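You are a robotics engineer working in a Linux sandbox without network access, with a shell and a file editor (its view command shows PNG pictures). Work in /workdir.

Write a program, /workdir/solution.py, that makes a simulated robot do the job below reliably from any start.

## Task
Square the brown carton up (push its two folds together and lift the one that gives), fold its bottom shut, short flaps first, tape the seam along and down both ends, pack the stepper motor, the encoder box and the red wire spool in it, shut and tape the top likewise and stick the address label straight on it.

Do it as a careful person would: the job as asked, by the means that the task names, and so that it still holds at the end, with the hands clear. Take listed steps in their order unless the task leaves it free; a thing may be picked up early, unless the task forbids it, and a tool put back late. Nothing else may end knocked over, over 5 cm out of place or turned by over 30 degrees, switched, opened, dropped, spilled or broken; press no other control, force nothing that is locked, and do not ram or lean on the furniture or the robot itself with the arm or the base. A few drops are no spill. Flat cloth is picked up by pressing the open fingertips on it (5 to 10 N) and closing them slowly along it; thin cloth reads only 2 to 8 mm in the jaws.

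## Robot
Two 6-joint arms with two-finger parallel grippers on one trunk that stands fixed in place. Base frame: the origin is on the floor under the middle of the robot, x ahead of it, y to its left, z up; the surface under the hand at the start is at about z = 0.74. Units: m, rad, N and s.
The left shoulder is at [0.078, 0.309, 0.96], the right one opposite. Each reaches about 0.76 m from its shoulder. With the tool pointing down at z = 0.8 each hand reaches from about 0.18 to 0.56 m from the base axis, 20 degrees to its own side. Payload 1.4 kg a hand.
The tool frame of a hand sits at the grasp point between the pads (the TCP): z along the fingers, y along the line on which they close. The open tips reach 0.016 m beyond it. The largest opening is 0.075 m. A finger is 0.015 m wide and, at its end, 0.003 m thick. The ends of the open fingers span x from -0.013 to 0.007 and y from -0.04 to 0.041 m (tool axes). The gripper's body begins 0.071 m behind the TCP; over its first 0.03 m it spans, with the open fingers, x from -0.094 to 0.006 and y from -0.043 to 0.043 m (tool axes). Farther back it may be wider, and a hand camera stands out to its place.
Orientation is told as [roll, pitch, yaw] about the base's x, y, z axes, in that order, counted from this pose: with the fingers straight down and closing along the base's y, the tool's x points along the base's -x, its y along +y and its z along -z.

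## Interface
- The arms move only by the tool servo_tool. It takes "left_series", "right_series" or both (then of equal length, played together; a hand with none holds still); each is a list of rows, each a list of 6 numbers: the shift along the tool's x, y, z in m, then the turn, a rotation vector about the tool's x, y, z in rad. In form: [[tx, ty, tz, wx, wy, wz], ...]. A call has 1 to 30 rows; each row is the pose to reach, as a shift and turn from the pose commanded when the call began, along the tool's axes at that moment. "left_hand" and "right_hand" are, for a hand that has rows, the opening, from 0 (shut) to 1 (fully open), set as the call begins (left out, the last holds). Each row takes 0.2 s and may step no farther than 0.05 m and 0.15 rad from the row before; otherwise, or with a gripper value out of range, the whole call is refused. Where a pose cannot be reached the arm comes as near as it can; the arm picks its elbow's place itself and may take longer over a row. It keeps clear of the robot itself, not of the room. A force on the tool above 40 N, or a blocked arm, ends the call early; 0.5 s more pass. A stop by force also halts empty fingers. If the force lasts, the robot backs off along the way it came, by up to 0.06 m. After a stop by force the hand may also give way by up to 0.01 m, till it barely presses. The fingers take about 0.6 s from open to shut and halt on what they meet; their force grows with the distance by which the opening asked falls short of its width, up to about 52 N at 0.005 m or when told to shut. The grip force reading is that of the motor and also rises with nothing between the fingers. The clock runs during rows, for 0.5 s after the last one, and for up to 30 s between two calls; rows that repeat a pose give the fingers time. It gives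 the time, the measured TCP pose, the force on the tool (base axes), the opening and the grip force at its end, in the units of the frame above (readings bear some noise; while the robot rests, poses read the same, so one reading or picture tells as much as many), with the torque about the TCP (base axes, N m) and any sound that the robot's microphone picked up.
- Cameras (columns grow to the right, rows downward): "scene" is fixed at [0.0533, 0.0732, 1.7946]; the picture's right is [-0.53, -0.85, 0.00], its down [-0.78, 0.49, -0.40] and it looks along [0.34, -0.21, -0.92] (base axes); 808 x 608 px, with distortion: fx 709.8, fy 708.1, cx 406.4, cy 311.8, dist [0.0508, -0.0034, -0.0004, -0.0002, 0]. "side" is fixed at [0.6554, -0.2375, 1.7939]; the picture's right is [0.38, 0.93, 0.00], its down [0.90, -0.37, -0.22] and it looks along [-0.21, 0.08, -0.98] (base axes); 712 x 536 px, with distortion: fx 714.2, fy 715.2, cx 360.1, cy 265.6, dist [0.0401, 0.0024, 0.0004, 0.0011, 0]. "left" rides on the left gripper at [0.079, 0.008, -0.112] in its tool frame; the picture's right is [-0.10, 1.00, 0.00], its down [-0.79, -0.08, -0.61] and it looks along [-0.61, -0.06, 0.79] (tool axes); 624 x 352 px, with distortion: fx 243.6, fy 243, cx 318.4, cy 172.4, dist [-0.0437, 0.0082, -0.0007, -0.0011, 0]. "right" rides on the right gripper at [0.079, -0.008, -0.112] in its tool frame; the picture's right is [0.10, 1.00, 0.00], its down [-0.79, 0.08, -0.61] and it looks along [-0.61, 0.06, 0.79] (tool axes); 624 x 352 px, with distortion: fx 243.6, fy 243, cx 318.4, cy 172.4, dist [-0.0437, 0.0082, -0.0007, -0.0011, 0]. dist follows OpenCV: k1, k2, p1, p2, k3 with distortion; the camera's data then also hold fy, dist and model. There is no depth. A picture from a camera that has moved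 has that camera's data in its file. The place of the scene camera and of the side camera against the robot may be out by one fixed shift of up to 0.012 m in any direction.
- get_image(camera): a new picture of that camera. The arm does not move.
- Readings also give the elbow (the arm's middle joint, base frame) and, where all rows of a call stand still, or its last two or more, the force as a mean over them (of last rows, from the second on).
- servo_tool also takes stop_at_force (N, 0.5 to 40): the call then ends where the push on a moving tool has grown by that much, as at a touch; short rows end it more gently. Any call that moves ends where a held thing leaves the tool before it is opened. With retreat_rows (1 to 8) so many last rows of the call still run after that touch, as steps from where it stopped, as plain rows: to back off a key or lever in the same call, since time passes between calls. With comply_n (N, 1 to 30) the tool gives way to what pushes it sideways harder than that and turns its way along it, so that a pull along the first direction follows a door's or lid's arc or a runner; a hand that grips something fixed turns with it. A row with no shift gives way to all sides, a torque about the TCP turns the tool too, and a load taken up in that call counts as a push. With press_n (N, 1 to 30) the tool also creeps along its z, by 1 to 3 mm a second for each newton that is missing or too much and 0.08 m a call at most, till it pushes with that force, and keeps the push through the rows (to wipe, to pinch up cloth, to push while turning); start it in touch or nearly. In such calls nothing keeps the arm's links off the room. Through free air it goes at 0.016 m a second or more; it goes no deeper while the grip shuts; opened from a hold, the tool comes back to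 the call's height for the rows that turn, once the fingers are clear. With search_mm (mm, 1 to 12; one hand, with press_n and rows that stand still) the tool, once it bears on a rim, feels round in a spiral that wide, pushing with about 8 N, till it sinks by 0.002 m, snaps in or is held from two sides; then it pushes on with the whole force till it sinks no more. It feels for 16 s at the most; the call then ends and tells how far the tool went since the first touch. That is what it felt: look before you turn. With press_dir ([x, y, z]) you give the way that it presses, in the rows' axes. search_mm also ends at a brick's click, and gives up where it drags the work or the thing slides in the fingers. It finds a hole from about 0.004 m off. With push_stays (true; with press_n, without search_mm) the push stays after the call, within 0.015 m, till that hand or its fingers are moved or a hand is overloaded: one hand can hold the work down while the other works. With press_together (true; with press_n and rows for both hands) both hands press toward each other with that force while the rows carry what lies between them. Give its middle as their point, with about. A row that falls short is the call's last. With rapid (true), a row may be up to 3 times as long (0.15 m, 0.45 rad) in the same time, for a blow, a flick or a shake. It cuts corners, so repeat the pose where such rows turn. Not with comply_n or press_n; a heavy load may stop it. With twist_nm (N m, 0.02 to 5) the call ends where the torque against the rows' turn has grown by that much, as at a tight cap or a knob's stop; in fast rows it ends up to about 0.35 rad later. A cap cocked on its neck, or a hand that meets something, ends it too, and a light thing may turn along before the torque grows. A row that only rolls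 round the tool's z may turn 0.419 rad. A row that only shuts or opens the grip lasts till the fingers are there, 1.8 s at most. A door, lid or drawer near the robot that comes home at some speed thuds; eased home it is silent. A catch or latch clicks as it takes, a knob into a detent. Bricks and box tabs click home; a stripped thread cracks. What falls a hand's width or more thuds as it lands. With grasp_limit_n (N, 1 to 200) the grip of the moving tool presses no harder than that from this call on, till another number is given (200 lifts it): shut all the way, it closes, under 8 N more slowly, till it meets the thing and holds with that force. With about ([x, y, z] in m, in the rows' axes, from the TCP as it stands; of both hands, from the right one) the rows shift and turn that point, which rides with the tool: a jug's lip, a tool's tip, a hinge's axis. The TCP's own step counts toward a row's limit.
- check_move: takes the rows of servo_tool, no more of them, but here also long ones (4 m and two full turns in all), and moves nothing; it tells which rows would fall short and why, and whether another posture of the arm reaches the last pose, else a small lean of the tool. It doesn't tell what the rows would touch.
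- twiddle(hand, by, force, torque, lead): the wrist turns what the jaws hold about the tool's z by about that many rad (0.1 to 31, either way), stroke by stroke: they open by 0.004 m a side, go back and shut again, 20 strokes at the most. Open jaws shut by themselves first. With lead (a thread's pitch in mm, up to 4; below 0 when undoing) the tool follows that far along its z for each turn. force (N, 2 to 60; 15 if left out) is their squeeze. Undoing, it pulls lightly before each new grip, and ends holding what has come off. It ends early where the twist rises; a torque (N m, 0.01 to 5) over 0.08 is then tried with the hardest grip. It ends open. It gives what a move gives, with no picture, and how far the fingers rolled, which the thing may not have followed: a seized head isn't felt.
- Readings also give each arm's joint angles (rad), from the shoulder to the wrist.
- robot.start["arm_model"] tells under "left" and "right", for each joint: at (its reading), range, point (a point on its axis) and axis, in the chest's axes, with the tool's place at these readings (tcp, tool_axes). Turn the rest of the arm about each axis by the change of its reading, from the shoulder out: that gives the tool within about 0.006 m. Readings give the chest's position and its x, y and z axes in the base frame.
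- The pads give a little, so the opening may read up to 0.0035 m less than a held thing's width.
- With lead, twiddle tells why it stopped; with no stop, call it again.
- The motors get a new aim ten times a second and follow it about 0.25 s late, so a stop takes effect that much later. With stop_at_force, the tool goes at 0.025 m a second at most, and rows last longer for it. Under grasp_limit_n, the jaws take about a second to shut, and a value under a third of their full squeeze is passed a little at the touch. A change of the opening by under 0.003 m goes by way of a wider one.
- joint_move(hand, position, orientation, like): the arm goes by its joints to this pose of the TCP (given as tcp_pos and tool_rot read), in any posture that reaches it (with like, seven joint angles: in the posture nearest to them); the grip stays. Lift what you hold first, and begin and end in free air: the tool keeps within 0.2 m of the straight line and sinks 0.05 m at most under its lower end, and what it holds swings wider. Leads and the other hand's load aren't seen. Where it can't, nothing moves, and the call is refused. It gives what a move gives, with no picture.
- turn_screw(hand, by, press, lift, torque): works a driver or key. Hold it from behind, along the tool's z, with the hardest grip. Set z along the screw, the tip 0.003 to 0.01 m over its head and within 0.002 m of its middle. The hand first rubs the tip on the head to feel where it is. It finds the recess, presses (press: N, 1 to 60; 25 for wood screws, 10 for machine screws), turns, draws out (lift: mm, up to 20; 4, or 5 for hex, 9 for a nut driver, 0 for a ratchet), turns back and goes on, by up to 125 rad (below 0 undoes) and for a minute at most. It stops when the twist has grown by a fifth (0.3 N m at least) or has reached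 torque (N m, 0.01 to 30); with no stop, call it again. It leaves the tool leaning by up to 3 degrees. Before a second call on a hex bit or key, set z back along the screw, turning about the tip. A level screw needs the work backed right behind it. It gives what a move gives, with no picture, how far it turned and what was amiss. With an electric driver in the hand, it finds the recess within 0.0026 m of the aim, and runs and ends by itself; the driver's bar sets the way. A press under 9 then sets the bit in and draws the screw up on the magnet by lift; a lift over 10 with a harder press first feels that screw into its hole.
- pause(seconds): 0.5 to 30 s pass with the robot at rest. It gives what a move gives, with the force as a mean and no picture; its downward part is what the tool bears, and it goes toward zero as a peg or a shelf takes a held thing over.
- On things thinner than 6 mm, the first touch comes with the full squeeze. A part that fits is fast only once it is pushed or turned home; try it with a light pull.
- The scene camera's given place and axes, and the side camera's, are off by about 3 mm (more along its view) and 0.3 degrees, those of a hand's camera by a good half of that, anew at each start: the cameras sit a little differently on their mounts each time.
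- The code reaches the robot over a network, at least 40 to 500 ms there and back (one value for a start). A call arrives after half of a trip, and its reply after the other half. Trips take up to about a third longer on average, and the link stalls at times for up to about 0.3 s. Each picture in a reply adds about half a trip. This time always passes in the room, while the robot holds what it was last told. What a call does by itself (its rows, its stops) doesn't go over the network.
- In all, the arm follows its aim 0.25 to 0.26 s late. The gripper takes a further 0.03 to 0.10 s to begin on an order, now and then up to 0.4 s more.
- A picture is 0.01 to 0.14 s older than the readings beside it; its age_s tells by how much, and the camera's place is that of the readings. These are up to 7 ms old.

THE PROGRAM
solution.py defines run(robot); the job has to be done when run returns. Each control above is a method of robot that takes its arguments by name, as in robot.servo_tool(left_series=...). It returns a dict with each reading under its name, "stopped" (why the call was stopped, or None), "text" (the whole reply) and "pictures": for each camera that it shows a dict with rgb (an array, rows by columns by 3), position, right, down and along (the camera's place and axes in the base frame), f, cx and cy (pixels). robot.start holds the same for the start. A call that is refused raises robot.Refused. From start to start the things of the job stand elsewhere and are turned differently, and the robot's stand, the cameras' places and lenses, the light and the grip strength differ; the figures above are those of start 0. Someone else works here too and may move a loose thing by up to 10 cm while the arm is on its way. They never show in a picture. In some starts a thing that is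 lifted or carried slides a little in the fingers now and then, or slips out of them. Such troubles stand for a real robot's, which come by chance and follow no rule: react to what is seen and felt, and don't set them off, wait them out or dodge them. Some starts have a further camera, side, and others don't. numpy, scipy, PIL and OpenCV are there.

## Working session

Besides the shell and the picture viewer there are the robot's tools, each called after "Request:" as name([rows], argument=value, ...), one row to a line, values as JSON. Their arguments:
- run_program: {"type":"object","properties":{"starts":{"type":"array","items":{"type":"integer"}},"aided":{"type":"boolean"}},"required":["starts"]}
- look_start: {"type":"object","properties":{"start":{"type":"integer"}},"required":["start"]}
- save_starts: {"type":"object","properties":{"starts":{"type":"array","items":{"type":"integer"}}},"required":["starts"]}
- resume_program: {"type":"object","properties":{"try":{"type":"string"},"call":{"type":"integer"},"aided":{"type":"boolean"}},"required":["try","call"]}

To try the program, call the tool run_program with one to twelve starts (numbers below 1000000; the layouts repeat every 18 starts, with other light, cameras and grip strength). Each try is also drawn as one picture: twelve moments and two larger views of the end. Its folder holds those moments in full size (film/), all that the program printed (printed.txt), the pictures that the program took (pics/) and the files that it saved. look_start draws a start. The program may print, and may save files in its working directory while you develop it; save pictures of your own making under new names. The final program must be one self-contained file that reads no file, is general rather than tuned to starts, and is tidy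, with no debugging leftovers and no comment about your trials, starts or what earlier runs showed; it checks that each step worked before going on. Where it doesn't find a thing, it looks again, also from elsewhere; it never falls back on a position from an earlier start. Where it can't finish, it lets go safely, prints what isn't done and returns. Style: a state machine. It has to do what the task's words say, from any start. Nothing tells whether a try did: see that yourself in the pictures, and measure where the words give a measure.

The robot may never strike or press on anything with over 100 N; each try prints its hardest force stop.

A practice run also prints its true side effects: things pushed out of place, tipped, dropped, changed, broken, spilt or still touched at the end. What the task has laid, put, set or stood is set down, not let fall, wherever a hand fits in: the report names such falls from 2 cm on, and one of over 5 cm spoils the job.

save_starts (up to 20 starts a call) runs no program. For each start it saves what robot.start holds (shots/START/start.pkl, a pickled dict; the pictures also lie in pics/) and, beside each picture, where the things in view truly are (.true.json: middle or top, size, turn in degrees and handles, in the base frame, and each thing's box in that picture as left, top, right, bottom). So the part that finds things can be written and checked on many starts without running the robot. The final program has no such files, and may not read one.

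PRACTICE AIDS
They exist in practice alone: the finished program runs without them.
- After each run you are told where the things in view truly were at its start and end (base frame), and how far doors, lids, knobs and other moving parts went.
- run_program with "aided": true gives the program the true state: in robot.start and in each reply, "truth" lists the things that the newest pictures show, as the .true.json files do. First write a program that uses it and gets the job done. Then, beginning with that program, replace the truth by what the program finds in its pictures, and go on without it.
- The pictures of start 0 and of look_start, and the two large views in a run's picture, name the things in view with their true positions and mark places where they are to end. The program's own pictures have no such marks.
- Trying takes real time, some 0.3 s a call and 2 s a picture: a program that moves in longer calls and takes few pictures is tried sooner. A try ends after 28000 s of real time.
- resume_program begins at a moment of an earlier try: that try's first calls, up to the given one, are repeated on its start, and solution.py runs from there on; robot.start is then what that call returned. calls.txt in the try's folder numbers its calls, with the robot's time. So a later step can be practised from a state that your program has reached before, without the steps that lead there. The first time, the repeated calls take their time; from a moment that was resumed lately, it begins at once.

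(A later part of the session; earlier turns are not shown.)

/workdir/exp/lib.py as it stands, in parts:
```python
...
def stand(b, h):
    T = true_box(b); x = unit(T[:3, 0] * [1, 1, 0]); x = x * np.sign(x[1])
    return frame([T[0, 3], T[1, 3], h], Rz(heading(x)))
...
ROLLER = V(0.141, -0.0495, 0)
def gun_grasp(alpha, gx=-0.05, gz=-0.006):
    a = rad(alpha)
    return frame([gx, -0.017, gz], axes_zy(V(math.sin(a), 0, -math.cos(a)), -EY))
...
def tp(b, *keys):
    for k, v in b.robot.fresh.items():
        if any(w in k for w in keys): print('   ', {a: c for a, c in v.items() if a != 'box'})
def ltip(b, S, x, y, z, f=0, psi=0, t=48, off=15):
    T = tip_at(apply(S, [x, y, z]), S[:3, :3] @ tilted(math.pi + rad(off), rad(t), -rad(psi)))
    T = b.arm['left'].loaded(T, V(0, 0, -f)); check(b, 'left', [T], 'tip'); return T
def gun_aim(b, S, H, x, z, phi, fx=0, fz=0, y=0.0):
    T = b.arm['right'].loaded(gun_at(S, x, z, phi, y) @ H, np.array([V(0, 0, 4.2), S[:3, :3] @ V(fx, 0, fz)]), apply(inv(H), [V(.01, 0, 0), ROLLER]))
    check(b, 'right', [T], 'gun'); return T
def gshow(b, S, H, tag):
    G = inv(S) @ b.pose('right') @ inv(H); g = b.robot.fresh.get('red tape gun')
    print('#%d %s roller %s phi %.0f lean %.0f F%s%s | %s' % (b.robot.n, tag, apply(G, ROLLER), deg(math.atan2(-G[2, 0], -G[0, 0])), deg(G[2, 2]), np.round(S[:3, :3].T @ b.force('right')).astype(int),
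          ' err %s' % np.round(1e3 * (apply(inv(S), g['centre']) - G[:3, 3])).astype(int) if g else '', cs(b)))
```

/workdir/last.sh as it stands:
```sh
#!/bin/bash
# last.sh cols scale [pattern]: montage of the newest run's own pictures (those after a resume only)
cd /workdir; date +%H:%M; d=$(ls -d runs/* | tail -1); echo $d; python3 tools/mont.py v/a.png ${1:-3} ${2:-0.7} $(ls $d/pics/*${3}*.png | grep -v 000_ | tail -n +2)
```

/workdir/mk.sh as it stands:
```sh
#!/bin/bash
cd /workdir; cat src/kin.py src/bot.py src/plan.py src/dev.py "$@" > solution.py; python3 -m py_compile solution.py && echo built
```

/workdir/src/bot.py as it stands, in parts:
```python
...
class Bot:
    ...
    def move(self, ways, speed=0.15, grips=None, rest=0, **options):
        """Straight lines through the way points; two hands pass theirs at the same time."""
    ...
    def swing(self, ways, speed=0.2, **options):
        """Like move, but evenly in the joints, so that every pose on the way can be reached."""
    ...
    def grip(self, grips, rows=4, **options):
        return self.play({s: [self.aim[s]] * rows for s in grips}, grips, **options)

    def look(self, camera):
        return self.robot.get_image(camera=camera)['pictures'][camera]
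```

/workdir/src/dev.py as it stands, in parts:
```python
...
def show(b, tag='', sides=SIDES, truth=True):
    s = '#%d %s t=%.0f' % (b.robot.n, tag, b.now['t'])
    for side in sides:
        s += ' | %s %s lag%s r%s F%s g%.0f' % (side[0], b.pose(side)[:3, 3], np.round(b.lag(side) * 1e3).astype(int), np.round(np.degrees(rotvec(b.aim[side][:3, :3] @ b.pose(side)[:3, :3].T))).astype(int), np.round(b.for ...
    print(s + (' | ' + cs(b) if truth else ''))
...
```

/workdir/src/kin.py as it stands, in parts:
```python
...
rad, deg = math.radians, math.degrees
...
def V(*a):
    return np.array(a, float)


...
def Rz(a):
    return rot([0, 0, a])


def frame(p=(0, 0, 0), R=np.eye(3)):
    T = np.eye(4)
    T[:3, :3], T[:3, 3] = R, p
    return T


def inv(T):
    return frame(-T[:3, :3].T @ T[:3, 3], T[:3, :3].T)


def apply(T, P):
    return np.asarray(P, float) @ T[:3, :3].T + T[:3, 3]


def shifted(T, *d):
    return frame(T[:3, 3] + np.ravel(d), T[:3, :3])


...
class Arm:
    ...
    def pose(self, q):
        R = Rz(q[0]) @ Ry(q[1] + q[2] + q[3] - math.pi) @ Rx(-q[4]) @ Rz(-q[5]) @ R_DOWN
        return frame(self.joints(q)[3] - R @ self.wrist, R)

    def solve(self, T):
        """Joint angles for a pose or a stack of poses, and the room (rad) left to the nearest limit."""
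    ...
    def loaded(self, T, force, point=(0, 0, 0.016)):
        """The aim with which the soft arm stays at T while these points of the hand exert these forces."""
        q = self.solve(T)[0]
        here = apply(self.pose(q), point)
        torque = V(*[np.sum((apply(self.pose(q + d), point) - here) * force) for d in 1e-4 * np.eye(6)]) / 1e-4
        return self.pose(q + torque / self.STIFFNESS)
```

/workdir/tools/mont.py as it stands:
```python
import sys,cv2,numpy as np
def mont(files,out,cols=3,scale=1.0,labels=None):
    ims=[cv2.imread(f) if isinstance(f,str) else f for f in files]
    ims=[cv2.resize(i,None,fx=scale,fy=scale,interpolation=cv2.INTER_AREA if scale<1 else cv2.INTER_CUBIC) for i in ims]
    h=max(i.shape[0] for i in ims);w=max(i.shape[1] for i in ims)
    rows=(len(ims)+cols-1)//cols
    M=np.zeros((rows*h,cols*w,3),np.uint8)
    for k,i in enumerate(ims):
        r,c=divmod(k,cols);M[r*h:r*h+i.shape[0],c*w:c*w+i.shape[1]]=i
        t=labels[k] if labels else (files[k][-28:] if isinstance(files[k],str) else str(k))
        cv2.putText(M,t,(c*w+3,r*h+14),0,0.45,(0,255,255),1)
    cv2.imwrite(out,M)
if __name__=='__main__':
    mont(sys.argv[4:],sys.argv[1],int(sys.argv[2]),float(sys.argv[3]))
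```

```bash
cd /workdir; for e in 17 19 20 21 22 23; do echo "=== e$e"; cat exp/e$e.py; done
```

```text
=== e17
FROM=(11,65)
def main(b):
    S = stand(b, 0.911)
    def at(s, psi, g, f=0, **k):
        T, c = claw(S, s, psi, g, yawoff=-8, **k); T = b.arm[s].loaded(T, V(0, 0, -f), c); check(b, s, [T], 'claw')
        return T
    R = lambda psi, g, f=0, **k: at('right', psi, g, f, **{'y': 0.03, **k})
    L = lambda f=0, **k: at('left', 0, 0, f, y=-0.035, **k)
    def tip(x, y, z, f=0, psi=0, t=45):
        T = tip_at(apply(S, [x, y, z]), S[:3, :3] @ tilted(math.pi + rad(8), rad(t), -rad(psi)))
        T = b.arm['left'].loaded(T, V(0, 0, -f)); check(b, 'left', [T], 'tip'); return T
    b.swing({'right': [shifted(b.aim['right'], 0, -0.04, 0), R(15, .075, dz=.03, dx=.05)], 'left': [shifted(b.aim['left'], 0, 0.04, 0), L(dz=.03, dx=.05)]}, grips={'right': .075, 'left': 0})
    b.move({'right': [R(15, .075, dz=.02), R(15, .075), R(15, .075, 12)], 'left': [L(dz=.02), L(), L(12)]}, 0.08, rest=1); show(b, 'pinned')
    for psi, g, y in ((45, .075, .03), (70, .065, .025), (85, .05, .02), (90, .04, .02)):
        b.move({'right': R(psi, g, 12, y=y)}, 0.1, grips={'right': g}, rest=1); show(b, 'claw %d' % psi, ['right'])
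    b.look('scene')
    b.move({'left': [L(), L(dz=.07, dx=.01), tip(.06, .02, .07), tip(.02, .025, .05)]}, 0.15); show(b, 'left over', ['left'])
    b.move({'left': [tip(.02, .025, .028), tip(.02, .025, .028, 5)]}, 0.1, rest=1); show(b, 'left on', ['left'])
    b.move({'right': R(90, .065, 0, y=.02, dz=.004)}, 0.1, grips={'right': .065}, rest=1); show(b, 'open', ['right'])
    b.move({'right': R(90, .065, 0, y=.02, dz=.004, dx=.08)}, 0.1); show(b, 'out', ['right']); b.look('scene')
    b.move({'left': [tip(.02, .025, .006, 5), tip(.02, .025, .006, 13)]}, 0.1, rest=1); show(b, 'flat', ['left'])
    S = stand(b, 0.911)
    PR = stroke(b.arm['right'], S, 1, -0.045, (0, 20, 40, 60, 80, 90), [1.57, 0, 1.57, 1.57], [body(b.arm['left'], b.pose('left'), 0)])
    b.swing({'right': [shifted(b.aim['right'], 0, 0, 0.1), shifted(PR[0], 0, -0.03, 0.05), PR[0]]}, grips={'right': 0}); b.look('scene')
    b.move({'right': PR[1:4]}, 0.08, rest=1); show(b, 'far40', ['right'])
    b.move({'right': PR[4:] + [b.arm['right'].loaded(PR[-1], V(0, 0, -10))]}, 0.08, rest=1); show(b, 'far flat'); b.look('scene')
    b.move({'left': [tip(.02, .025, .006), tip(.03, .03, .09)]}, 0.15, rest=1); show(b, 'left up', [])
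    b.move({'right': PR[::-1][:4] + [shifted(PR[3], 0, -0.03, 0.05)]}, 0.15, rest=1); show(b, 'free', [])
    b.look('scene'); S = stand(b, 0.911)
    b.move({'left': tip(.04, 0, .08)}, grips={'left': .075}, rest=1)
    for f in (0, 6, 10, 14):
        b.move({'left': tip(.04, 0, .03 if f == 0 else .015, f)}, 0.1, rest=1); show(b, 'both', ['left'])
    b.look('scene')
=== e19
FROM=(18,78)
def main(b):
    S = stand(b, 0.911)
    def tip(x, y, z, f=0, psi=0, t=48):
        T = tip_at(apply(S, [x, y, z]), S[:3, :3] @ tilted(math.pi + rad(15), rad(t), -rad(psi)))
        T = b.arm['left'].loaded(T, V(0, 0, -f)); check(b, 'left', [T], 'tip'); return T
    an = (0, 20, 40, 60, 80, 90)
    PR = stroke(b.arm['right'], S, 1, -0.045, an, [1.57, 0, 1.57, 1.57], [body(b.arm['left'], b.pose('left'), 0)], orientations(range(-10, 31, 10), (55, 60), (-20, 0, 20)))
    LR = [b.arm['right'].loaded(T, (T[:3, 0] if a < 70 else -EZ) * f, (0, 0, -0.005)) for T, a, f in zip(PR[1:], an, (7, 7, 6, 6, 7, 10))]
    b.swing({'right': [shifted(b.aim['right'], 0, 0, 0.1), shifted(PR[1], 0, -0.04, 0.05), shifted(PR[1], 0, 0, 0.03), PR[1]]}, grips={'right': 0})
    for T, a in zip(LR, an):
        b.move({'right': T}, 0.1); show(b, 'far %d' % a, ['right'])
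    b.look('scene'); S = stand(b, 0.911)
    b.move({'left': [tip(.02, .025, .006), tip(.03, .02, .03)]}, 0.15); show(b, 'left up', ['left'])
    b.move({'left': tip(.03, 0, .03)}, 0.1, grips={'left': .075}, rest=2); show(b, 'left open', ['left'])
    b.move({'left': [tip(.03, 0, .012), tip(.03, 0, .008, 10)]}, 0.1, rest=1); b.move({'left': tip(.03, 0, .008, 13)}, 0.1, grips={'left': .04}, rest=2); show(b, 'both', ['left'])
    b.move({'right': [PR[-1], shifted(PR[-1], 0, -0.02, 0.04), shifted(PR[-1], -0.03, -0.15, 0.06)]}, 0.15, rest=1); show(b, 'free', ['left'])
    b.look('scene'); b.look('left')
    b.move({'left': [tip(.03, 0, .01), tip(.04, 0, .08)]}, 0.1, rest=1); show(b, 'released', ['left'])
    b.look('left')
    b.grip({'left': .075})
    for f, g in ((0, .075), (8, .075), (11, .055), (13, .04)):
        b.move({'left': tip(.03, 0, .035 if f == 0 else .012, f)}, 0.1, grips={'left': g}, rest=1); show(b, 'both', ['left'])
    b.look('scene')
=== e20
FROM=(20,94)
def main(b):
    S = stand(b, 0.911)
    G = frame([.494, -.511, .769], Rz(rad(10))); H = gun_grasp(0)
    T = G @ H; T = frame(T[:3, 3], Rz(rad(24)) @ T[:3, :3])
    b.swing({'right': [shifted(b.aim['right'], 0, -0.08, 0), shifted(T, 0, 0, 0.14), shifted(T, 0, 0, 0.07)]}, grips={'right': .075}); show(b, 'over', ['right'], False)
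    b.look('right'); b.look('side'); tp(b, 'tape', 'gun')
    b.move({'right': T}, 0.08, rest=1); show(b, 'down', ['right'], False)
    b.grip({'right': .04}); b.grip({'right': .03}); b.grip({'right': 0}, 5); show(b, 'gripped', ['right'], False); print(b.now['right_grip_force'])
    b.look('right'); b.look('side'); tp(b, 'tape', 'gun')
    b.move({'right': shifted(T, 0, 0, 0.1)}, 0.06, rest=3); show(b, 'lifted', ['right'], False); print(b.now['right_torque'], np.degrees(b.arm['right'].solve(b.aim['right'])[0] - b.angles('right')))
    b.look('scene'); tp(b, 'tape', 'gun')
    A = gun_at(S, -.19, 0.0, 80) @ H
    b.swing({'right': [shifted(A, 0, -0.04, 0.03), A]}, 0.15); b.move({'right': A}, rest=3); show(b, 'ready', ['right'], False); print(b.now['right_torque'], np.degrees(b.arm['right'].solve(b.aim['right'])[0] - b.angles('right')))
    b.look('scene'); b.look('side'); b.look('left'); b.look('right'); tp(b, 'tape', 'gun')
    print('gun by readings', (b.pose('right') @ inv(H))[:3])
=== e21
FROM=(21,109)
def main(b):
    S = stand(b, 0.911); H = gun_grasp(0)
    L = lambda *a: ltip(b, S, *a); A = lambda *a: gun_aim(b, S, H, *a)
    b.move({'left': L(.01, 0, .08)}, grips={'left': .075}, rest=1)
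    b.move({'left': [L(.01, 0, .035), L(.01, 0, .012, 8)]}, 0.1); b.move({'left': L(.01, 0, .008, 12)}, 0.1, grips={'left': .045}, rest=1); show(b, 'held', ['left'])
    b.move({'right': A(-.16, -.055, 84)}, 0.1, rest=2); gshow(b, S, H, 'pre'); b.look('left')
    b.move({'right': [A(-.126, -.055, 84), A(-.126, -.055, 84, 4)]}, 0.05, rest=3); gshow(b, S, H, 'wall'); b.look('scene')
    b.move({'right': A(-.126, -.02, 84, 4, 2)}, 0.04, rest=1); gshow(b, S, H, 'up')
    b.move({'right': A(-.126, .005, 84, 3, 2)}, 0.04, rest=1); gshow(b, S, H, 'edge'); b.look('scene')
    b.move({'right': [A(-.118, .016, 82, 3, 0), A(-.1, .016, 80, 2, -5)]}, 0.04, rest=1); gshow(b, S, H, 'top')
    b.move({'right': A(-.07, .016, 80, 2, -8)}, 0.04, rest=1); gshow(b, S, H, 'top'); b.look('scene'); b.look('left'); b.look('side')
    tp(b, 'tape', 'gun')
=== e22
FROM=(22,121)
def main(b):
    S = stand(b, 0.911); H = gun_grasp(0)
    L = lambda *a: ltip(b, S, *a); A = lambda *a: gun_aim(b, S, H, *a)
    b.move({'right': A(-.058, .016, 80, 0.5, -11)}, 0.04, rest=1); gshow(b, S, H, 'press')
    b.move({'left': [L(.01, 0, .01), L(.03, 0, .03), L(.095, 0, .03), L(.095, 0, .01), L(.095, 0, .008, 8)]}, 0.15, rest=1); show(b, 'moved', ['left'])
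    b.move({'right': A(0.0, .016, 80, 0.5, -9)}, 0.04, rest=1); gshow(b, S, H, 'mid')
    b.move({'left': [L(.095, 0, .01), L(.13, 0, .03), shifted(L(.13, 0, .03), -0.05, 0.22, 0.02)]}, 0.15, rest=1); show(b, 'gone', ['left'])
    b.move({'right': [A(0.05, .016, 65, 0.5, -9), A(0.09, .016, 48, 0.5, -8)]}, 0.04, rest=1); gshow(b, S, H, 'end'); b.look('scene'); b.look('left')
    b.move({'right': [A(0.112, .016, 42, 0.5, -4), A(0.13, .008, 40, 0.5, -1)]}, 0.04, rest=1); gshow(b, S, H, 'edge'); b.look('left')
    b.move({'right': [A(0.13, -.02, 40, 0, -1)]}, 0.04, rest=1); gshow(b, S, H, 'down'); b.look('left')
    b.move({'right': [A(0.13, -.05, 40, 0, -1)]}, 0.04, rest=1); gshow(b, S, H, 'down'); b.look('left'); b.look('scene')
    for ph in (55, 70, 85):
        b.move({'right': [A(0.14, -.06, ph, 0, -2)]}, 0.08, rest=1); gshow(b, S, H, 'cut'); b.look('left')
    b.move({'right': [A(0.19, -.06, 85, 0, 0)]}, 0.05, rest=1); gshow(b, S, H, 'away'); b.look('left'); b.look('scene')
=== e23
FROM=(22,113)
def main(b):
    S = stand(b, 0.911); H = gun_grasp(0)
    L = lambda *a: ltip(b, S, *a); A = lambda *a: gun_aim(b, S, H, *a, y=-0.005)
    b.move({'right': [A(-.124, -.055, 86), A(-.124, -.055, 86, 7)]}, 0.05, rest=3); gshow(b, S, H, 'wall')
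    b.move({'right': A(-.124, -.035, 86, 5, 1)}, 0.04, rest=1); gshow(b, S, H, 'up')
    b.move({'right': A(-.124, -.012, 86, 3, 1)}, 0.04, rest=1); gshow(b, S, H, 'up')
    b.move({'right': [A(-.122, .008, 84, 1, 1), A(-.112, .016, 82, 1, 0), A(-.1, .016, 80, 1, -5)]}, 0.04, rest=1); gshow(b, S, H, 'top')
    b.move({'right': A(-.06, .016, 80, 1, -10)}, 0.04, rest=1); gshow(b, S, H, 'top'); b.look('scene')
    b.move({'left': [L(.01, 0, .01), L(.03, 0, .03), L(.13, 0, .03), shifted(L(.13, 0, .03), -0.09, 0.2, -0.03)]}, 0.15, rest=1); show(b, 'gone', ['left'])
    b.move({'right': [A(0.03, .016, 70, 1, -9), A(0.09, .016, 48, 1, -8)]}, 0.05, rest=1); gshow(b, S, H, 'end')
    b.move({'right': [A(0.11, .016, 42, 1, -4), A(0.122, .008, 40, 0, -2)]}, 0.04, rest=1); gshow(b, S, H, 'edge')
    for z in (-.01, -.03, -.05):
        b.move({'right': [A(0.126, z, 38, 0, -3)]}, 0.04, rest=1); gshow(b, S, H, 'down')
    b.look('left')
    for ph, x in ((50, .128), (58, .13), (66, .133), (74, .136), (82, .138), (90, .14)):
        b.move({'right': [A(x, -.05, ph, 0, -1)]}, 0.08, rest=1); gshow(b, S, H, 'cut')
        if 'snap' in b.now['text']: break
    b.look('left')
    b.move({'right': [A(0.17, -.04, ph), A(0.17, .07, 80), A(-.1, .07, 80), A(-.2, .05, 80)]}, 0.12, rest=1); gshow(b, S, H, 'away'); b.look('left'); b.look('scene')
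```

```bash
cd /workdir; cat runs/022*/printed.txt | cut -c1-220 | tail -30; cat runs/023*/printed.txt | cut -c1-220| tail -25; cat runs/024*/printed.txt | cut -c1-220 | tail -30
```

```text
#112 held t=182 | l [ 0.473 -0.113  0.93 ] lag[-31  38 -81] r[12 11  2] F[-3  2 12] g45 | C[0.392, -0.122, 0.866] y-99 t90 bb:90 fb:90 ft:1 lb:90 lt:1 rb:90 rw:89 
#113 pre roller [-0.158  0.    -0.054] phi 84 lean 0 F[-1 -1 -2] err [-4  5  0] | C[0.392, -0.122, 0.866] y-99 t90 bb:90 fb:90 ft:1 lb:90 lt:1 rb:90 rw:89 
#115 wall roller [-0.116  0.002 -0.056] phi 86 lean 0 F[-2  1 -5] err [-6  4 -2] | C[0.392, -0.122, 0.866] y-99 t90 bb:90 fb:90 ft:1 lb:90 lt:1 rb:90 rw:89 
#117 NOTE heard: rip
#117 up roller [-0.115 -0.008 -0.007] phi 86 lean -3 F[-4  1 -3] err [-6  5 -1] | C[0.392, -0.122, 0.866] y-99 t90 bb:90 fb:90 ft:1 lb:90 lt:1 rb:90 rw:89 
#118 edge roller [-0.093 -0.016  0.031] phi 90 lean -5 F[ 1  1 -5] err [-4  4 -1] | C[0.392, -0.122, 0.866] y-99 t90 bb:90 fb:90 ft:1 lb:90 lt:1 rb:90 rw:89 
#120 NOTE heard: rip, rip
#120 top roller [-0.083  0.003  0.016] phi 83 lean -0 F[-2  2 -1] err [-5  5  0] | C[0.392, -0.122, 0.866] y-99 t90 bb:90 fb:90 ft:1 lb:90 lt:1 rb:90 rw:89 
#121 NOTE heard: rip
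#121 top roller [-0.058  0.002  0.015] phi 82 lean 0 F[-2  0  2] err [-5  5  0] | C[0.392, -0.122, 0.866] y-99 t90 bb:90 fb:90 ft:1 lb:90 lt:1 rb:90 rw:89 
    {'name': 'red tape gun', 'centre': [0.453, -0.225, 1.073], 'size': [0.307, 0.125, 0.058], 'yaw': -86.0, 'tilt': 92, 'foot_top_z': [0.911, 1.236], 'handles': [[0.455, -0.192, 1.163]]}
real 39 s
#122 press roller [-0.057  0.001  0.014] phi 80 lean 0 F[-2  1  6] err [-4  5  1] | C[0.392, -0.122, 0.866] y-99 t90 bb:90 fb:90 ft:1 lb:90 lt:1 rb:90 rw:89 
#123 moved t=199 | l [ 0.483 -0.03   0.931] lag[-18  21 -49] r[7 7 1] F[ 3 -1 10] g45 | C[0.392, -0.122, 0.866] y-99 t90 bb:90 bt:0 fb:90 ft:1 lb:90 lt:1 rb:90 
#124 NOTE heard: rip, rip
#124 mid roller [-0.01   0.001  0.015] phi 78 lean 0 F[-2  1  6] err [-5  6  1] | C[0.392, -0.122, 0.866] y-99 t90 bb:90 bt:0 fb:90 ft:1 lb:90 lt:1 rb:90 
#125 gone t=204 | l [0.439 0.225 0.969] lag[2 0 3] r[ 0 -1  0] F[ 0  0 -1] g45 | C[0.392, -0.122, 0.866] y-99 t90 bb:90 fb:90 lb:90 lt:1 rb:90 rw:89 
#126 NOTE heard: rip, rip, rip, rip
#126 end roller [0.086 0.    0.014] phi 47 lean 0 F[-2  1  3] err [-7  8  0] | C[0.392, -0.122, 0.866] y-99 t90 bb:90 fb:90 ft:1 lb:90 lt:1 rb:90 
#129 NOTE heard: rip
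#129 edge roller [ 0.139 -0.001  0.004] phi 43 lean -1 F[-9  4 -3] err [-7  8 -2] | C[0.392, -0.123, 0.866] y-99 t90 bb:90 fb:90 ft:1 lb:90 lt:1 rb:90 
#131 down roller [ 0.147 -0.004 -0.01 ] phi 46 lean -2 F[ 2 -1 -1] err [-7  8 -3] | C[0.392, -0.123, 0.866] y-99 t90 bb:90 fb:90 ft:1 lb:90 lt:1 rb:90 
#133 down roller [ 0.156 -0.008 -0.028] phi 50 lean -3 F[-2  0  1] err [-8  9 -3] | C[0.392, -0.123, 0.866] y-99 t90 bb:90 fb:90 ft:1 lb:90 lt:1 rb:90 
#136 cut roller [ 0.146  0.001 -0.07 ] phi 56 lean -0 F[ 3 -1 -4] err [-5  9 -4] | C[0.392, -0.124, 0.866] y-99 t90 bb:90 fb:90 ft:1 lb:90 lt:1 rb:90 
#138 cut roller [ 0.142  0.002 -0.07 ] phi 70 lean 0 F[-4  3 -5] err [-3  9 -3] | C[0.388, -0.149, 0.866] y-98 t90 bb:90 fb:90 ft:1 lb:90 lt:1 rb:90 
#140 NOTE heard: snap
#140 cut roller [ 0.139  0.004 -0.07 ] phi 84 lean 1 F[ 3 -2 -4] err [-2  7 -3] | C[0.384, -0.181, 0.866] y-98 t90 bb:90 fb:90 ft:1 lb:90 lt:1 rb:90 
#142 away roller [ 0.191 -0.001 -0.056] phi 86 lean -0 F[-2  1 -4] err [-3  5 -4] | C[0.383, -0.182, 0.866] y-98 t90 bb:90 fb:90 ft:1 lb:90 lt:1 rb:90 
real 61 s
#114 wall roller [-0.113 -0.004 -0.054] phi 88 lean -0 F[-5  2 -4] err [-8  4 -2] | C[0.392, -0.122, 0.866] y-99 t90 bb:90 fb:90 ft:1 lb:90 lt:1 rb:90 rw:89 
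#115 NOTE heard: rip
#115 up roller [-0.113 -0.008 -0.031] phi 88 lean -1 F[-5 -1 -6] err [-7  4 -1] | C[0.392, -0.122, 0.866] y-99 t90 bb:90 fb:90 ft:1 lb:90 lt:1 rb:90 rw:89 
#116 up roller [-0.115 -0.011 -0.006] phi 88 lean -2 F[-2 -1 -6] err [-6  4 -1] | C[0.392, -0.122, 0.866] y-99 t90 bb:90 fb:90 ft:1 lb:90 lt:1 rb:90 rw:89 
#117 NOTE heard: rip
#117 top roller [-0.102 -0.003  0.015] phi 80 lean 0 F[-3  2  2] err [-5  5  0] | C[0.392, -0.122, 0.866] y-99 t90 bb:90 fb:90 ft:1 lb:90 lt:1 rb:90 rw:89 
#118 NOTE heard: rip, snap
#118 top roller [-0.116  0.038 -0.038] phi 68 lean 11 F[-2 -4  0] err [-8  6  1] | C[0.392, -0.121, 0.866] y-99 t90 bb:90 fb:90 ft:1 lb:90 lt:1 rb:90 rw:89 
#120 gone t=199 | l [0.403 0.206 0.919] lag[-2 -1  3] r[0 0 0] F[2 0 0] g45 | C[0.398, -0.089, 0.866] y-100 t90 bb:90 fb:89 lb:89 lt:1 rb:89 rw:88 
#121 end roller [0.02  0.024 0.015] phi 38 lean 3 F[-15   4  -2] err [-10  10   1] | C[0.418, 0.016, 0.886] y-102 t90 bb:89 fb:89 ft:1 lb:89 lt:2 rb:89 rw:87 
#122 edge roller [0.051 0.024 0.056] phi 28 lean 1 F[-10   4   3] err [-10  11   2] | C[0.42, 0.033, 0.899] y-102 t88 bb:89 fb:89 ft:1 lb:89 lt:2 rb:89 rw:87 
#123 NOTE heard: rip
#123 down roller [0.052 0.029 0.034] phi 24 lean 1 F[-19   8   1] err [-10  12   3] | C[0.414, 0.047, 0.886] y-115 t90 bb:90 fb:89 ft:1 lb:89 lt:2 rb:89 rw:88 
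#124 NOTE right hand out of reach, approached as far as the arm can: row 3 (row 3: the arm would meet the other arm; short by 0.005 m and 0.0 rad)
#124 down roller [0.049 0.031 0.029] phi 23 lean 1 F[-8  2  4] err [-10  11   4] | C[0.413, 0.045, 0.884] y-115 t90 bb:90 fb:89 ft:1 lb:89 lt:2 rb:89 rw:88 
#125 NOTE right hand out of reach, approached as far as the arm can: row 1 (row 1: the arm would meet the other arm; short by 0.004 m and 0.035 rad)
#125 down roller [0.048 0.031 0.028] phi 23 lean 2 F[-8  2  3] err [-10  12   3] | C[0.412, 0.045, 0.883] y-116 t90 bb:90 fb:89 ft:1 lb:89 lt:2 rb:89 rw:88 
#127 NOTE heard: rip, snap
#127 cut roller [ 0.238 -0.05   0.015] phi 71 lean -13 F[-3  1  9] err [-13   8   2] | C[0.404, 0.05, 0.866] y-122 t90 bb:90 fb:89 ft:1 lb:90 lt:4 rb:90 
#129 away roller [-0.107 -0.089 -0.075] phi 100 lean -5 F[ 1 -2 -3] err [-1  3 -2] | C[0.38, 0.021, 0.866] y-119 t90 bb:89 fb:89 ft:1 lb:89 lt:1 rb:89 rw:90 
real 84 s
```

```bash
cd /workdir
cat > exp/e24.py <<'E'
FROM=(22,113)
def main(b):
    S = stand(b, 0.911); H = gun_grasp(0)
    L = lambda *a: ltip(b, S, *a)
    off = V(0, -.007, 0); bias = V(0, 0, 0)
    def where(): return apply(inv(S) @ b.pose('right') @ inv(H), ROLLER) - off
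    def go(tag, pts, free='y', speed=0.05, rest=0):
        P = [gun_aim(b, S, H, x + off[0] + bias[0], z + off[2] + bias[2], ph, fx, fz, y=off[1] + bias[1]) for x, z, ph, fx, fz in pts]
        b.move({'right': P}, speed, rest=rest); gshow(b, S, H, tag)
        e = V(pts[-1][0], 0, pts[-1][1]) - where()
        for i, a in enumerate('xyz'):
            bias[i] = np.clip(bias[i] + 0.5 * e[i], -.025, .025) if a in free else 0
        return where()
    go('wall', [(-.122, -.055, 86, 0, 0), (-.122, -.055, 86, 7, 0)], rest=3)
    off[0] = where()[0] + .1255
    go('up', [(-.1255, -.035, 86, 5, 1)]); go('up', [(-.1255, -.012, 86, 3, 1)])
    go('edge', [(-.1255, .008, 84, 1, 1), (-.115, .022, 82, 1, 1), (-.09, .022, 80, 1, 0)])
    p = go('top', [(-.08, .016, 80, 1, -4)], 'xy')
    p = go('top', [(-.06, .016, 80, 1, -10)], 'xy'); off[2] = p[2] - .0155
    b.move({'left': [L(.01, 0, .01), L(.03, 0, .03), L(.13, 0, .03), shifted(L(.13, 0, .03), -0.05, 0.24, 0.03)]}, 0.15, rest=1); show(b, 'gone', ['left'])
    for x, ph in ((-.02, 75), (.02, 66), (.06, 55), (.09, 46)):
        go('along', [(x, .0155, ph, 1, -9)], 'xy')
    go('edge', [(.105, .0155, 42, 1, -5)], 'y')
    go('edge', [(.118, .014, 40, 0, -2), (.1255, .003, 38, 0, -1)], 'y')
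    for z in (-.015, -.03, -.045, -.055):
        go('down', [(.1255, z, 38, -1, -2)], 'yz')
    b.look('left'); b.look('scene')
    for ph, x in ((50, .1255), (58, .1265), (66, .13), (74, .133), (82, .135), (90, .137)):
        go('cut', [(x, -.052, ph, -1, -2)], 'yz', 0.08)
        if 'snap' in b.now['text']: break
    b.look('left')
    go('away', [(.17, -.04, ph, 0, 0), (.17, .08, 80, 0, 0), (-.1, .08, 80, 0, 0), (-.2, .06, 80, 0, 0)], '', 0.15)
    S = stand(b, 0.911)
    b.swing({'left': ltip(b, S, .17, 0, -.03, t=50)}); b.look('left'); b.look('scene')
    G = frame([.494, -.511, .769], Rz(rad(10))); T = G @ H
    for turn in (0, 6, 12, 18, 24): print(turn, deg(b.arm['right'].solve(frame(T[:3, 3], Rz(rad(turn)) @ T[:3, :3]))[1]))
    T = frame(T[:3, 3], Rz(rad(12)) @ T[:3, :3])
    W = lambda dz, w=4.2: b.arm['right'].loaded(shifted(T, 0, 0, dz), V(0, 0, w), apply(inv(H), V(.01, 0, 0)))
    b.swing({'right': [W(.16), W(.06)]}); show(b, 'over', ['right'], False)
    b.move({'right': [W(.0), W(-.003, 0)]}, 0.05, rest=2); show(b, 'down', ['right'], False)
    b.grip({'right': .06}); b.move({'right': W(.1, 0)}); show(b, 'up', ['right'], False); tp(b, 'gun')
E
./mk.sh exp/lib.py exp/e24.py; ls runs | tail -3
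```

```text
built
022_start10
023_start10
024_start10
```

Request:
resume_program(try="022_start10", call=113, aided=true)

```text
start 10: the program ran to its end; ended at 239 s after 35 calls; force stops 0; side effects: none; picture: runs/025_start10/film.png
truly, at the start (base frame, m): brown carton middle [0.45, -0.11, 0.742], turned -90.0 degrees; stepper motor middle [0.615, 0.005, 0.77], turned -65.0 degrees; brown carton inside top [0.41, -0.11, 0.823], turned -90.0 degrees; encoder box middle [0.308, 0.22, 0.762], turned 65.0 degrees; red wire spool middle [0.505, 0.165, 0.759], turned 92.0 degrees; address label middle [0.575, 0.145, 0.815], turned -90.0 degrees; brown carton left bottom flap middle [0.368, -0.08, 0.748], turned to 0.0 degrees (shut 90.0, open 0.0); brown carton front bottom flap middle [0.364, -0.11, 0.742], turned to 0.0 degrees (shut 90.0, open 0.0); brown carton left wall middle [0.45, -0.08, 0.748], turned to 2.0 degrees (shut 90.0, open 0.0); brown carton back bottom flap middle [0.364, -0.27, 0.751], turned to 0.0 degrees (shut 90.0, open 0.0); brown carton right bottom flap middle [0.368, -0.3, 0.745], turned to -0.0 degrees (shut 90.0, open 0.0); brown carton back wall middle [0.45, -0.27, 0.751], turned to 178.0 degrees (shut 90.0, open 0.0); brown carton left top flap middle [0.532, -0.08, 0.748], turned to 0.0 degrees (shut 90.0, open 0.0); brown carton front top flap middle [0.536, -0.11, 0.742], turned to 0.0 degrees (shut 90.0, open 0.0); brown carton right wall middle [0.45, -0.3, 0.745], turned to 2.0 degrees (shut 90.0, open 0.0); brown carton back top flap middle [0.536, -0.27, 0.751], turned to 0.0 degrees (shut 90.0, open 0.0)
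truly, at the end (base frame, m): brown carton middle [0.386, -0.169, 0.866], turned -97.0 degrees; stepper motor middle [0.625, 0.011, 0.77], turned -80.0 degrees; brown carton inside top [0.467, -0.179, 0.906], turned -97.0 degrees; encoder box middle [0.308, 0.22, 0.762], turned 65.0 degrees; red wire spool middle [0.505, 0.165, 0.759], turned 92.0 degrees; address label middle [0.576, 0.145, 0.815], turned -90.0 degrees; brown carton left wall middle [0.481, -0.069, 0.866], turned to 89.2 degrees (shut 90.0, open 0.0); brown carton left bottom flap middle [0.476, -0.109, 0.908], turned to 89.9 degrees (shut 90.0, open 0.0); brown carton left top flap middle [0.481, -0.07, 0.784], turned to 1.1 degrees (shut 90.0, open 0.0); red tape gun middle [0.47, -0.597, 0.767], turned 85.0 degrees; brown carton front bottom flap middle [0.426, -0.174, 0.912], turned to 90.2 degrees (shut 90.0, open 0.0); brown carton back bottom flap middle [0.508, -0.186, 0.912], turned to 90.0 degrees (shut 90.0, open 0.0); brown carton back wall middle [0.548, -0.191, 0.866], turned to 90.8 degrees (shut 90.0, open 0.0); label feeder middle [0.611, 0.145, 0.777], turned -90.0 degrees; brown carton front top flap middle [0.387, -0.169, 0.78], turned to 1.3 degrees (shut 90.0, open 0.0); brown carton back top flap middle [0.548, -0.191, 0.78], turned to -0.1 degrees (shut 90.0, open 0.0)
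truly, parts that move: brown carton left bottom flap turns from 90 (shut) to 0 (open) degrees: 0 at the start, 0 to 90 on the way, 89.9 at the end; brown carton front bottom flap turns from 90 (shut) to 0 (open) degrees: 0 at the start, 0 to 90.3 on the way, 90.2 at the end; brown carton left wall turns from 90 (shut) to 0 (open) degrees: 2 at the start, 2 to 89.2 on the way, 89.2 at the end; brown carton back bottom flap turns from 90 (shut) to 0 (open) degrees: 0 at the start, 0 to 90.3 on the way, 90 at the end; brown carton right bottom flap turns from 90 (shut) to 0 (open) degrees: -0 at the start, -0 to 90 on the way, 89.9 at the end; brown carton back wall turns from 90 (shut) to 0 (open) degrees: 178 at the start, 90.8 to 178 on the way, 90.8 at the end; brown carton left top flap turns from 90 (shut) to 0 (open) degrees: 0 at the start, 0 to 1.1 on the way, 1.1 at the end; brown carton front top flap turns from 90 (shut) to 0 (open) degrees: 0 at the start, 0 to 1.9 on the way, 1.3 at the end
01] phi 41 lean -1 F[-3  1 -3] err [-8  8 -3] | C[0.393, -0.117, 0.866] y-98 t90 bb:90 bt:0 fb:90 lb:90 lt:1 rb:90 
#130 NOTE right hand out of reach, approached as far as the arm can: row 1 (row 1: the arm would meet the other arm; short by 0.009 m and 0.0 rad)
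#130 down roller [ 0.149 -0.007 -0.001] phi 41 lean -1 F[-3  2 -4] err [-8  8 -3] | C[0.393, -0.117, 0.866] y-98 t90 bb:90 bt:0 fb:90 lb:90 lt:1 rb:90 
#133 cut roller [ 0.137 -0.005 -0.073] phi 48 lean -0 F[13 -6 -6] err [-6 10 -4] | C[0.392, -0.122, 0.866] y-98 t90 bb:90 fb:90 ft:1 lb:90 lt:1 rb:90 
#134 cut roller [ 0.136 -0.006 -0.063] phi 55 lean 0 F[12 -5 -6] err [-5 10 -4] | C[0.391, -0.128, 0.866] y-98 t90 bb:90 fb:90 ft:1 lb:90 lt:1 rb:90 
#135 cut roller [ 0.138 -0.005 -0.059] phi 63 lean 0 F[ 5 -2 -5] err [-4  8 -4] | C[0.39, -0.133, 0.866] y-98 t90 bb:90 bt:0 fb:90 lb:90 lt:1 rb:90 
#136 cut roller [ 0.138 -0.007 -0.055] phi 70 lean 1 F[ 9 -3 -4] err [-3  8 -4] | C[0.389, -0.14, 0.866] y-98 t90 bb:90 bt:0 fb:90 lb:90 lt:1 rb:90 
#137 cut roller [ 0.138 -0.007 -0.056] phi 77 lean 1 F[11 -4 -4] err [-3  7 -4] | C[0.388, -0.154, 0.866] y-97 t90 bb:90 bt:0 fb:90 lb:90 lt:1 rb:90 
#138 cut roller [ 0.142 -0.008 -0.054] phi 85 lean 1 F[ 8 -4 -2] err [-2  8 -3] | C[0.386, -0.169, 0.866] y-97 t90 bb:90 bt:0 fb:90 lb:89 lt:1 rb:89 
#140 NOTE heard: snap
#140 away roller [-0.18  -0.016  0.08 ] phi 79 lean -1 F[ 2 -4  0] err [-4  5  0] | C[0.386, -0.169, 0.866] y-97 t90 bb:90 fb:90 lb:89 lt:1 rb:89 rw:89 
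0 -16.67452796887443
6 -10.261905792851113
12 -3.9067424020736405
18 2.3879091745955625
24 8.620051380155616
#145 NOTE right hand out of reach, approached as far as the arm can: row 7 (row 7: joint 6 at its end (1 is at the shoulder); short by 0.041 m and 0.087 rad)
#145 over t=235 | r [ 0.463 -0.533  0.959] lag[0 0 0] r[0 0 0] F[ 1 -1 -4] g22
#146 NOTE right hand out of reach, approached as far as the arm can: row 5 (row 5: joint 6 at its end (1 is at the shoulder); short by 0.008 m and 0.017 rad)
#146 down t=237 | r [ 0.462 -0.537  0.924] lag[0 0 0] r[0 0 0] F[ 3 -1  0] g22
#148 NOTE right hand out of reach, approached as far as the arm can: row 1 (row 1: joint 6 at its end (1 is at the shoulder); short by 0.011 m and 0.035 rad)
#148 up t=239 | r [ 0.471 -0.536  0.926] lag[0 0 0] r[0 0 0] F[1 0 1] g60
    {'name': 'red tape gun', 'centre': [0.47, -0.597, 0.767], 'size': [0.307, 0.125, 0.058], 'yaw': 85.0, 'tilt': 176, 'foot_top_z': [0.727, 0.808], 'handles': [[0.445, -0.688, 0.761]]}
real 89 s
```

```bash
cd /workdir; cut -c1-150 runs/025*/printed.txt | head -32; ./last.sh 3 0.8
```

```text
#114 wall roller [-0.106 -0.006 -0.053] phi 89 lean -0 F[-5  1 -3] err [-7  4 -2] | C[0.393, -0.115, 0.866] y-98 t90 bb:90 bt:0 fb:90 ft:1 lb:90 rb:90
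#115 NOTE heard: rip
#115 up roller [-0.106 -0.007 -0.034] phi 86 lean -0 F[-6 -2 -7] err [-7  5 -1] | C[0.393, -0.115, 0.866] y-98 t90 bb:90 bt:0 fb:90 ft:1 lb:90 rb:90 r
#116 up roller [-0.107 -0.01  -0.01 ] phi 86 lean -1 F[-3 -1 -7] err [-6  5 -1] | C[0.393, -0.115, 0.866] y-98 t90 bb:90 bt:0 fb:90 ft:1 lb:90 rb:90 r
#117 edge roller [-0.058 -0.005  0.026] phi 82 lean -1 F[-2  1  0] err [-4  5 -1] | C[0.393, -0.115, 0.866] y-98 t90 bb:90 bt:0 fb:90 ft:1 lb:90 rb:90
#118 NOTE heard: snap, rip
#118 top roller [-0.054 -0.005  0.016] phi 81 lean 0 F[ 2 -3  1] err [-4  5  0] | C[0.393, -0.115, 0.866] y-98 t90 bb:90 bt:0 fb:90 ft:1 lb:90 rb:90 r
#119 top roller [-0.047 -0.005  0.015] phi 79 lean 0 F[-2  0  8] err [-5  6  1] | C[0.393, -0.115, 0.866] y-98 t90 bb:90 bt:0 fb:90 ft:1 lb:90 rb:90 r
#120 gone t=199 | l [0.438 0.246 0.981] lag[ 3 -1  1] r[0 0 0] F[ 0 -1 -1] g45 | C[0.393, -0.115, 0.866] y-98 t90 bb:90 fb:90 lb:90 lt:1 rb:90 rw:89 
#121 NOTE heard: rip, rip
#121 along roller [ 0.002 -0.009  0.015] phi 75 lean -0 F[-4  2  4] err [-5  6  0] | C[0.393, -0.115, 0.866] y-98 t90 bb:90 fb:90 lb:90 lt:1 rb:90 rw:
#122 NOTE heard: rip
#122 along roller [ 0.042 -0.008  0.015] phi 67 lean -0 F[-3  1  4] err [-6  7  0] | C[0.393, -0.115, 0.866] y-98 t90 bb:90 fb:90 lb:90 lt:1 rb:90 rw:
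#123 NOTE heard: rip
#123 along roller [ 0.079 -0.008  0.015] phi 56 lean -0 F[-6  2  3] err [-8  6  0] | C[0.393, -0.115, 0.866] y-98 t90 bb:90 fb:90 lb:90 lt:1 rb:90 rw:
#124 NOTE heard: rip
#124 along roller [ 0.113 -0.008  0.014] phi 47 lean -0 F[-1  1  4] err [-8  7  0] | C[0.393, -0.115, 0.866] y-98 t90 bb:90 fb:90 ft:1 lb:90 lt:1 rb:9
#125 edge roller [ 0.127 -0.007  0.015] phi 43 lean -0 F[-7  4 -1] err [-7  7  0] | C[0.393, -0.115, 0.866] y-98 t90 bb:90 fb:90 ft:1 lb:90 lt:1 rb:90
#126 edge roller [ 0.148 -0.008 -0.001] phi 41 lean -1 F[-13   5  -5] err [-7  8 -2] | C[0.393, -0.117, 0.866] y-98 t90 bb:90 bt:0 fb:90 lb:90 lt:1 rb
#127 NOTE right hand out of reach, approached as far as the arm can: row 1 (row 1: the arm would meet the other arm; short by 0.005 m and 0.0 rad)
#127 down roller [ 0.148 -0.007 -0.001] phi 41 lean -1 F[-6  3 -4] err [-8  8 -3] | C[0.393, -0.117, 0.866] y-98 t90 bb:90 bt:0 fb:90 lb:90 lt:1 rb:90
#128 NOTE right hand out of reach, approached as far as the arm can: row 1 (row 1: the arm would meet the other arm; short by 0.007 m and 0.017 rad)
#128 down roller [ 0.149 -0.007 -0.001] phi 41 lean -1 F[-4  1 -3] err [-8  8 -3] | C[0.393, -0.117, 0.866] y-98 t90 bb:90 bt:0 fb:90 lb:90 lt:1 rb:90
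#129 NOTE right hand out of reach, approached as far as the arm can: row 1 (row 1: the arm would meet the other arm; short by 0.01 m and 0.0 rad)
#129 down roller [ 0.149 -0.007 -0.001] phi 41 lean -1 F[-3  1 -3] err [-8  8 -3] | C[0.393, -0.117, 0.866] y-98 t90 bb:90 bt:0 fb:90 lb:90 lt:1 rb:90
#130 NOTE right hand out of reach, approached as far as the arm can: row 1 (row 1: the arm would meet the other arm; short by 0.009 m and 0.0 rad)
#130 down roller [ 0.149 -0.007 -0.001] phi 41 lean -1 F[-3  2 -4] err [-8  8 -3] | C[0.393, -0.117, 0.866] y-98 t90 bb:90 bt:0 fb:90 lb:90 lt:1 rb:90
#133 cut roller [ 0.137 -0.005 -0.073] phi 48 lean -0 F[13 -6 -6] err [-6 10 -4] | C[0.392, -0.122, 0.866] y-98 t90 bb:90 fb:90 ft:1 lb:90 lt:1 rb:90 
#134 cut roller [ 0.136 -0.006 -0.063] phi 55 lean 0 F[12 -5 -6] err [-5 10 -4] | C[0.391, -0.128, 0.866] y-98 t90 bb:90 fb:90 ft:1 lb:90 lt:1 rb:90 
#135 cut roller [ 0.138 -0.005 -0.059] phi 63 lean 0 F[ 5 -2 -5] err [-4  8 -4] | C[0.39, -0.133, 0.866] y-98 t90 bb:90 bt:0 fb:90 lb:90 lt:1 rb:90 
#136 cut roller [ 0.138 -0.007 -0.055] phi 70 lean 1 F[ 9 -3 -4] err [-3  8 -4] | C[0.389, -0.14, 0.866] y-98 t90 bb:90 bt:0 fb:90 lb:90 lt:1 rb:90 
#137 cut roller [ 0.138 -0.007 -0.056] phi 77 lean 1 F[11 -4 -4] err [-3  7 -4] | C[0.388, -0.154, 0.866] y-97 t90 bb:90 bt:0 fb:90 lb:90 lt:1 rb:90 
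17:33
runs/025_start10
```

View /workdir/v/a.png

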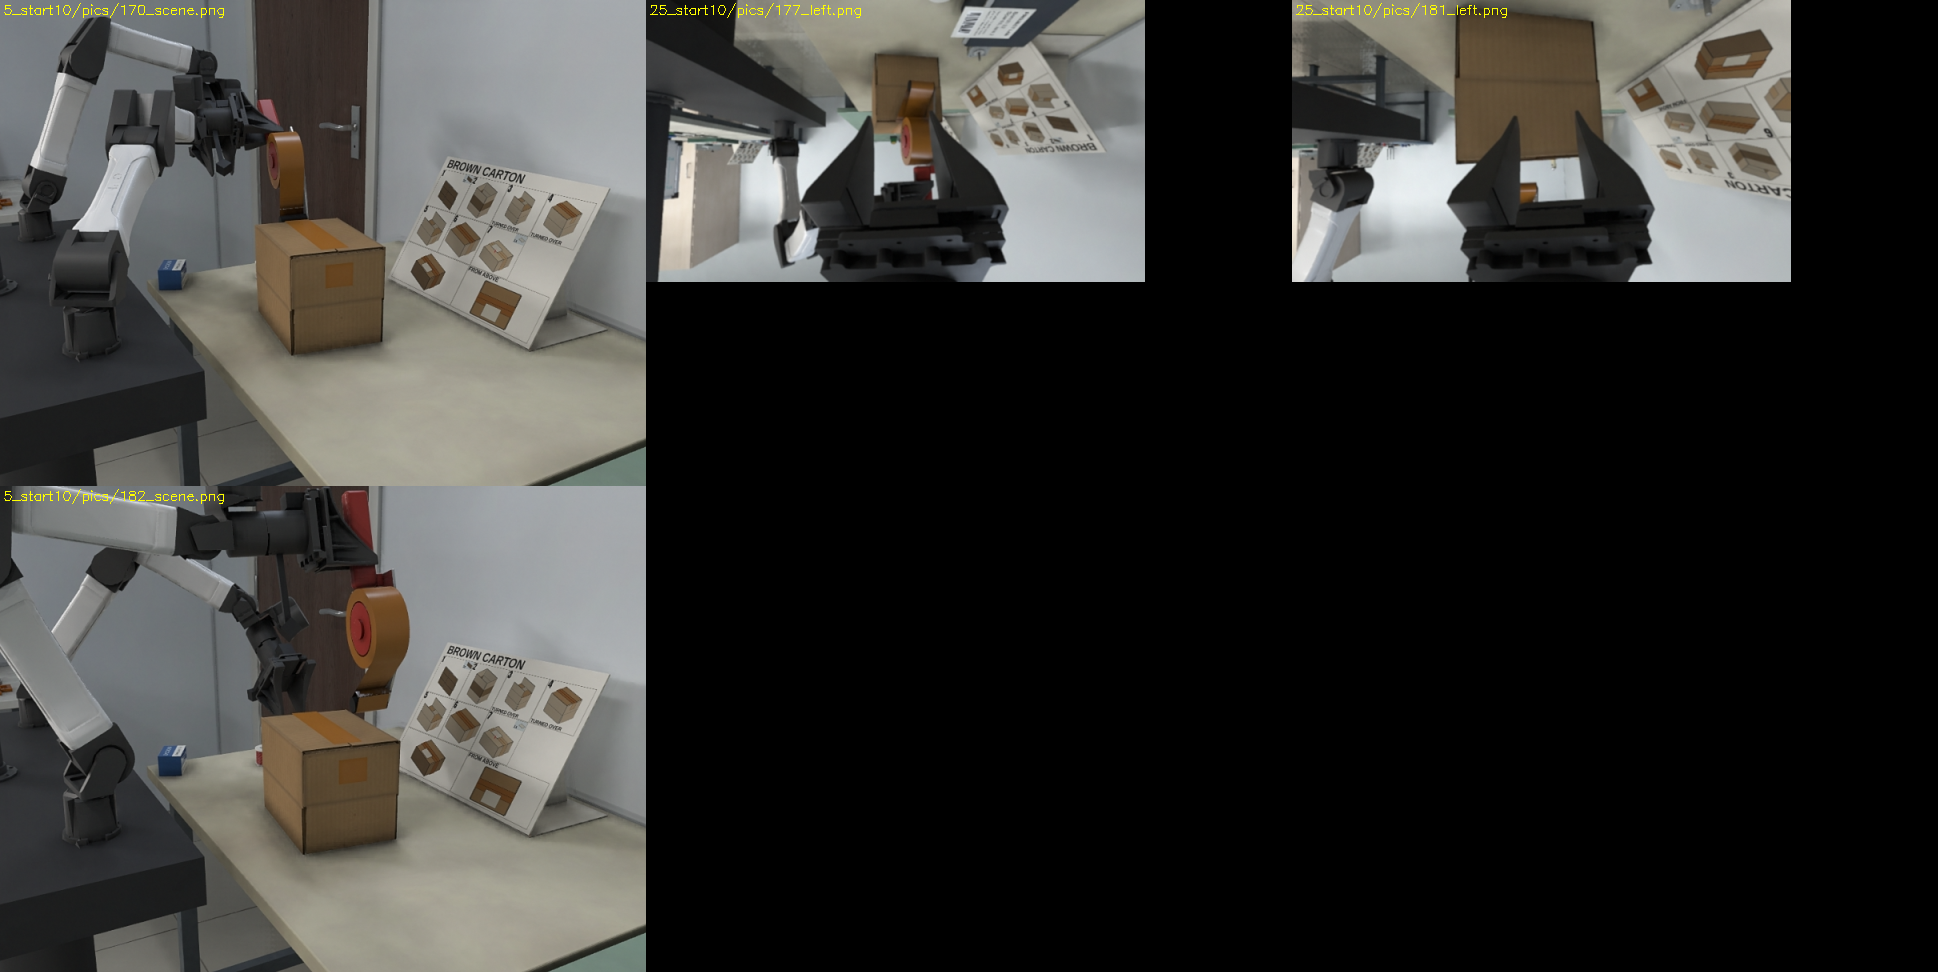

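```bash
cd /workdir; ls runs/025*/pics runs/025*/film | head -50; python3 - <<'P'
import cv2,numpy as np,glob
d=glob.glob('runs/025*')[0]+'/pics/'
fs=sorted(glob.glob(d+'*_left.png')); print(fs)
a=cv2.resize(cv2.imread(d+'182_scene.png')[170:400,310:540],None,fx=3,fy=3,interpolation=cv2.INTER_CUBIC)
ims=[a]+[cv2.resize(cv2.imread(f)[60:198,270:408],None,fx=5,fy=5,interpolation=cv2.INTER_CUBIC) for f in fs[-3:-1]]
cv2.imwrite('v/a.png',np.hstack(ims))
P
```

```text
runs/025_start10/film:
00_176s.png
01_186s.png
02_186s.png
03_199s.png
04_210s.png
05_213s.png
06_213s.png
07_226s.png
08_226s.png
09_238s.png
10_238s.png
11_239s.png

runs/025_start10/pics:
169_left.json
169_left.png
170_scene.json
170_scene.png
177_left.json
177_left.png
181_left.json
181_left.png
182_scene.json
182_scene.png
['runs/025_start10/pics/169_left.png', 'runs/025_start10/pics/177_left.png', 'runs/025_start10/pics/181_left.png']
```

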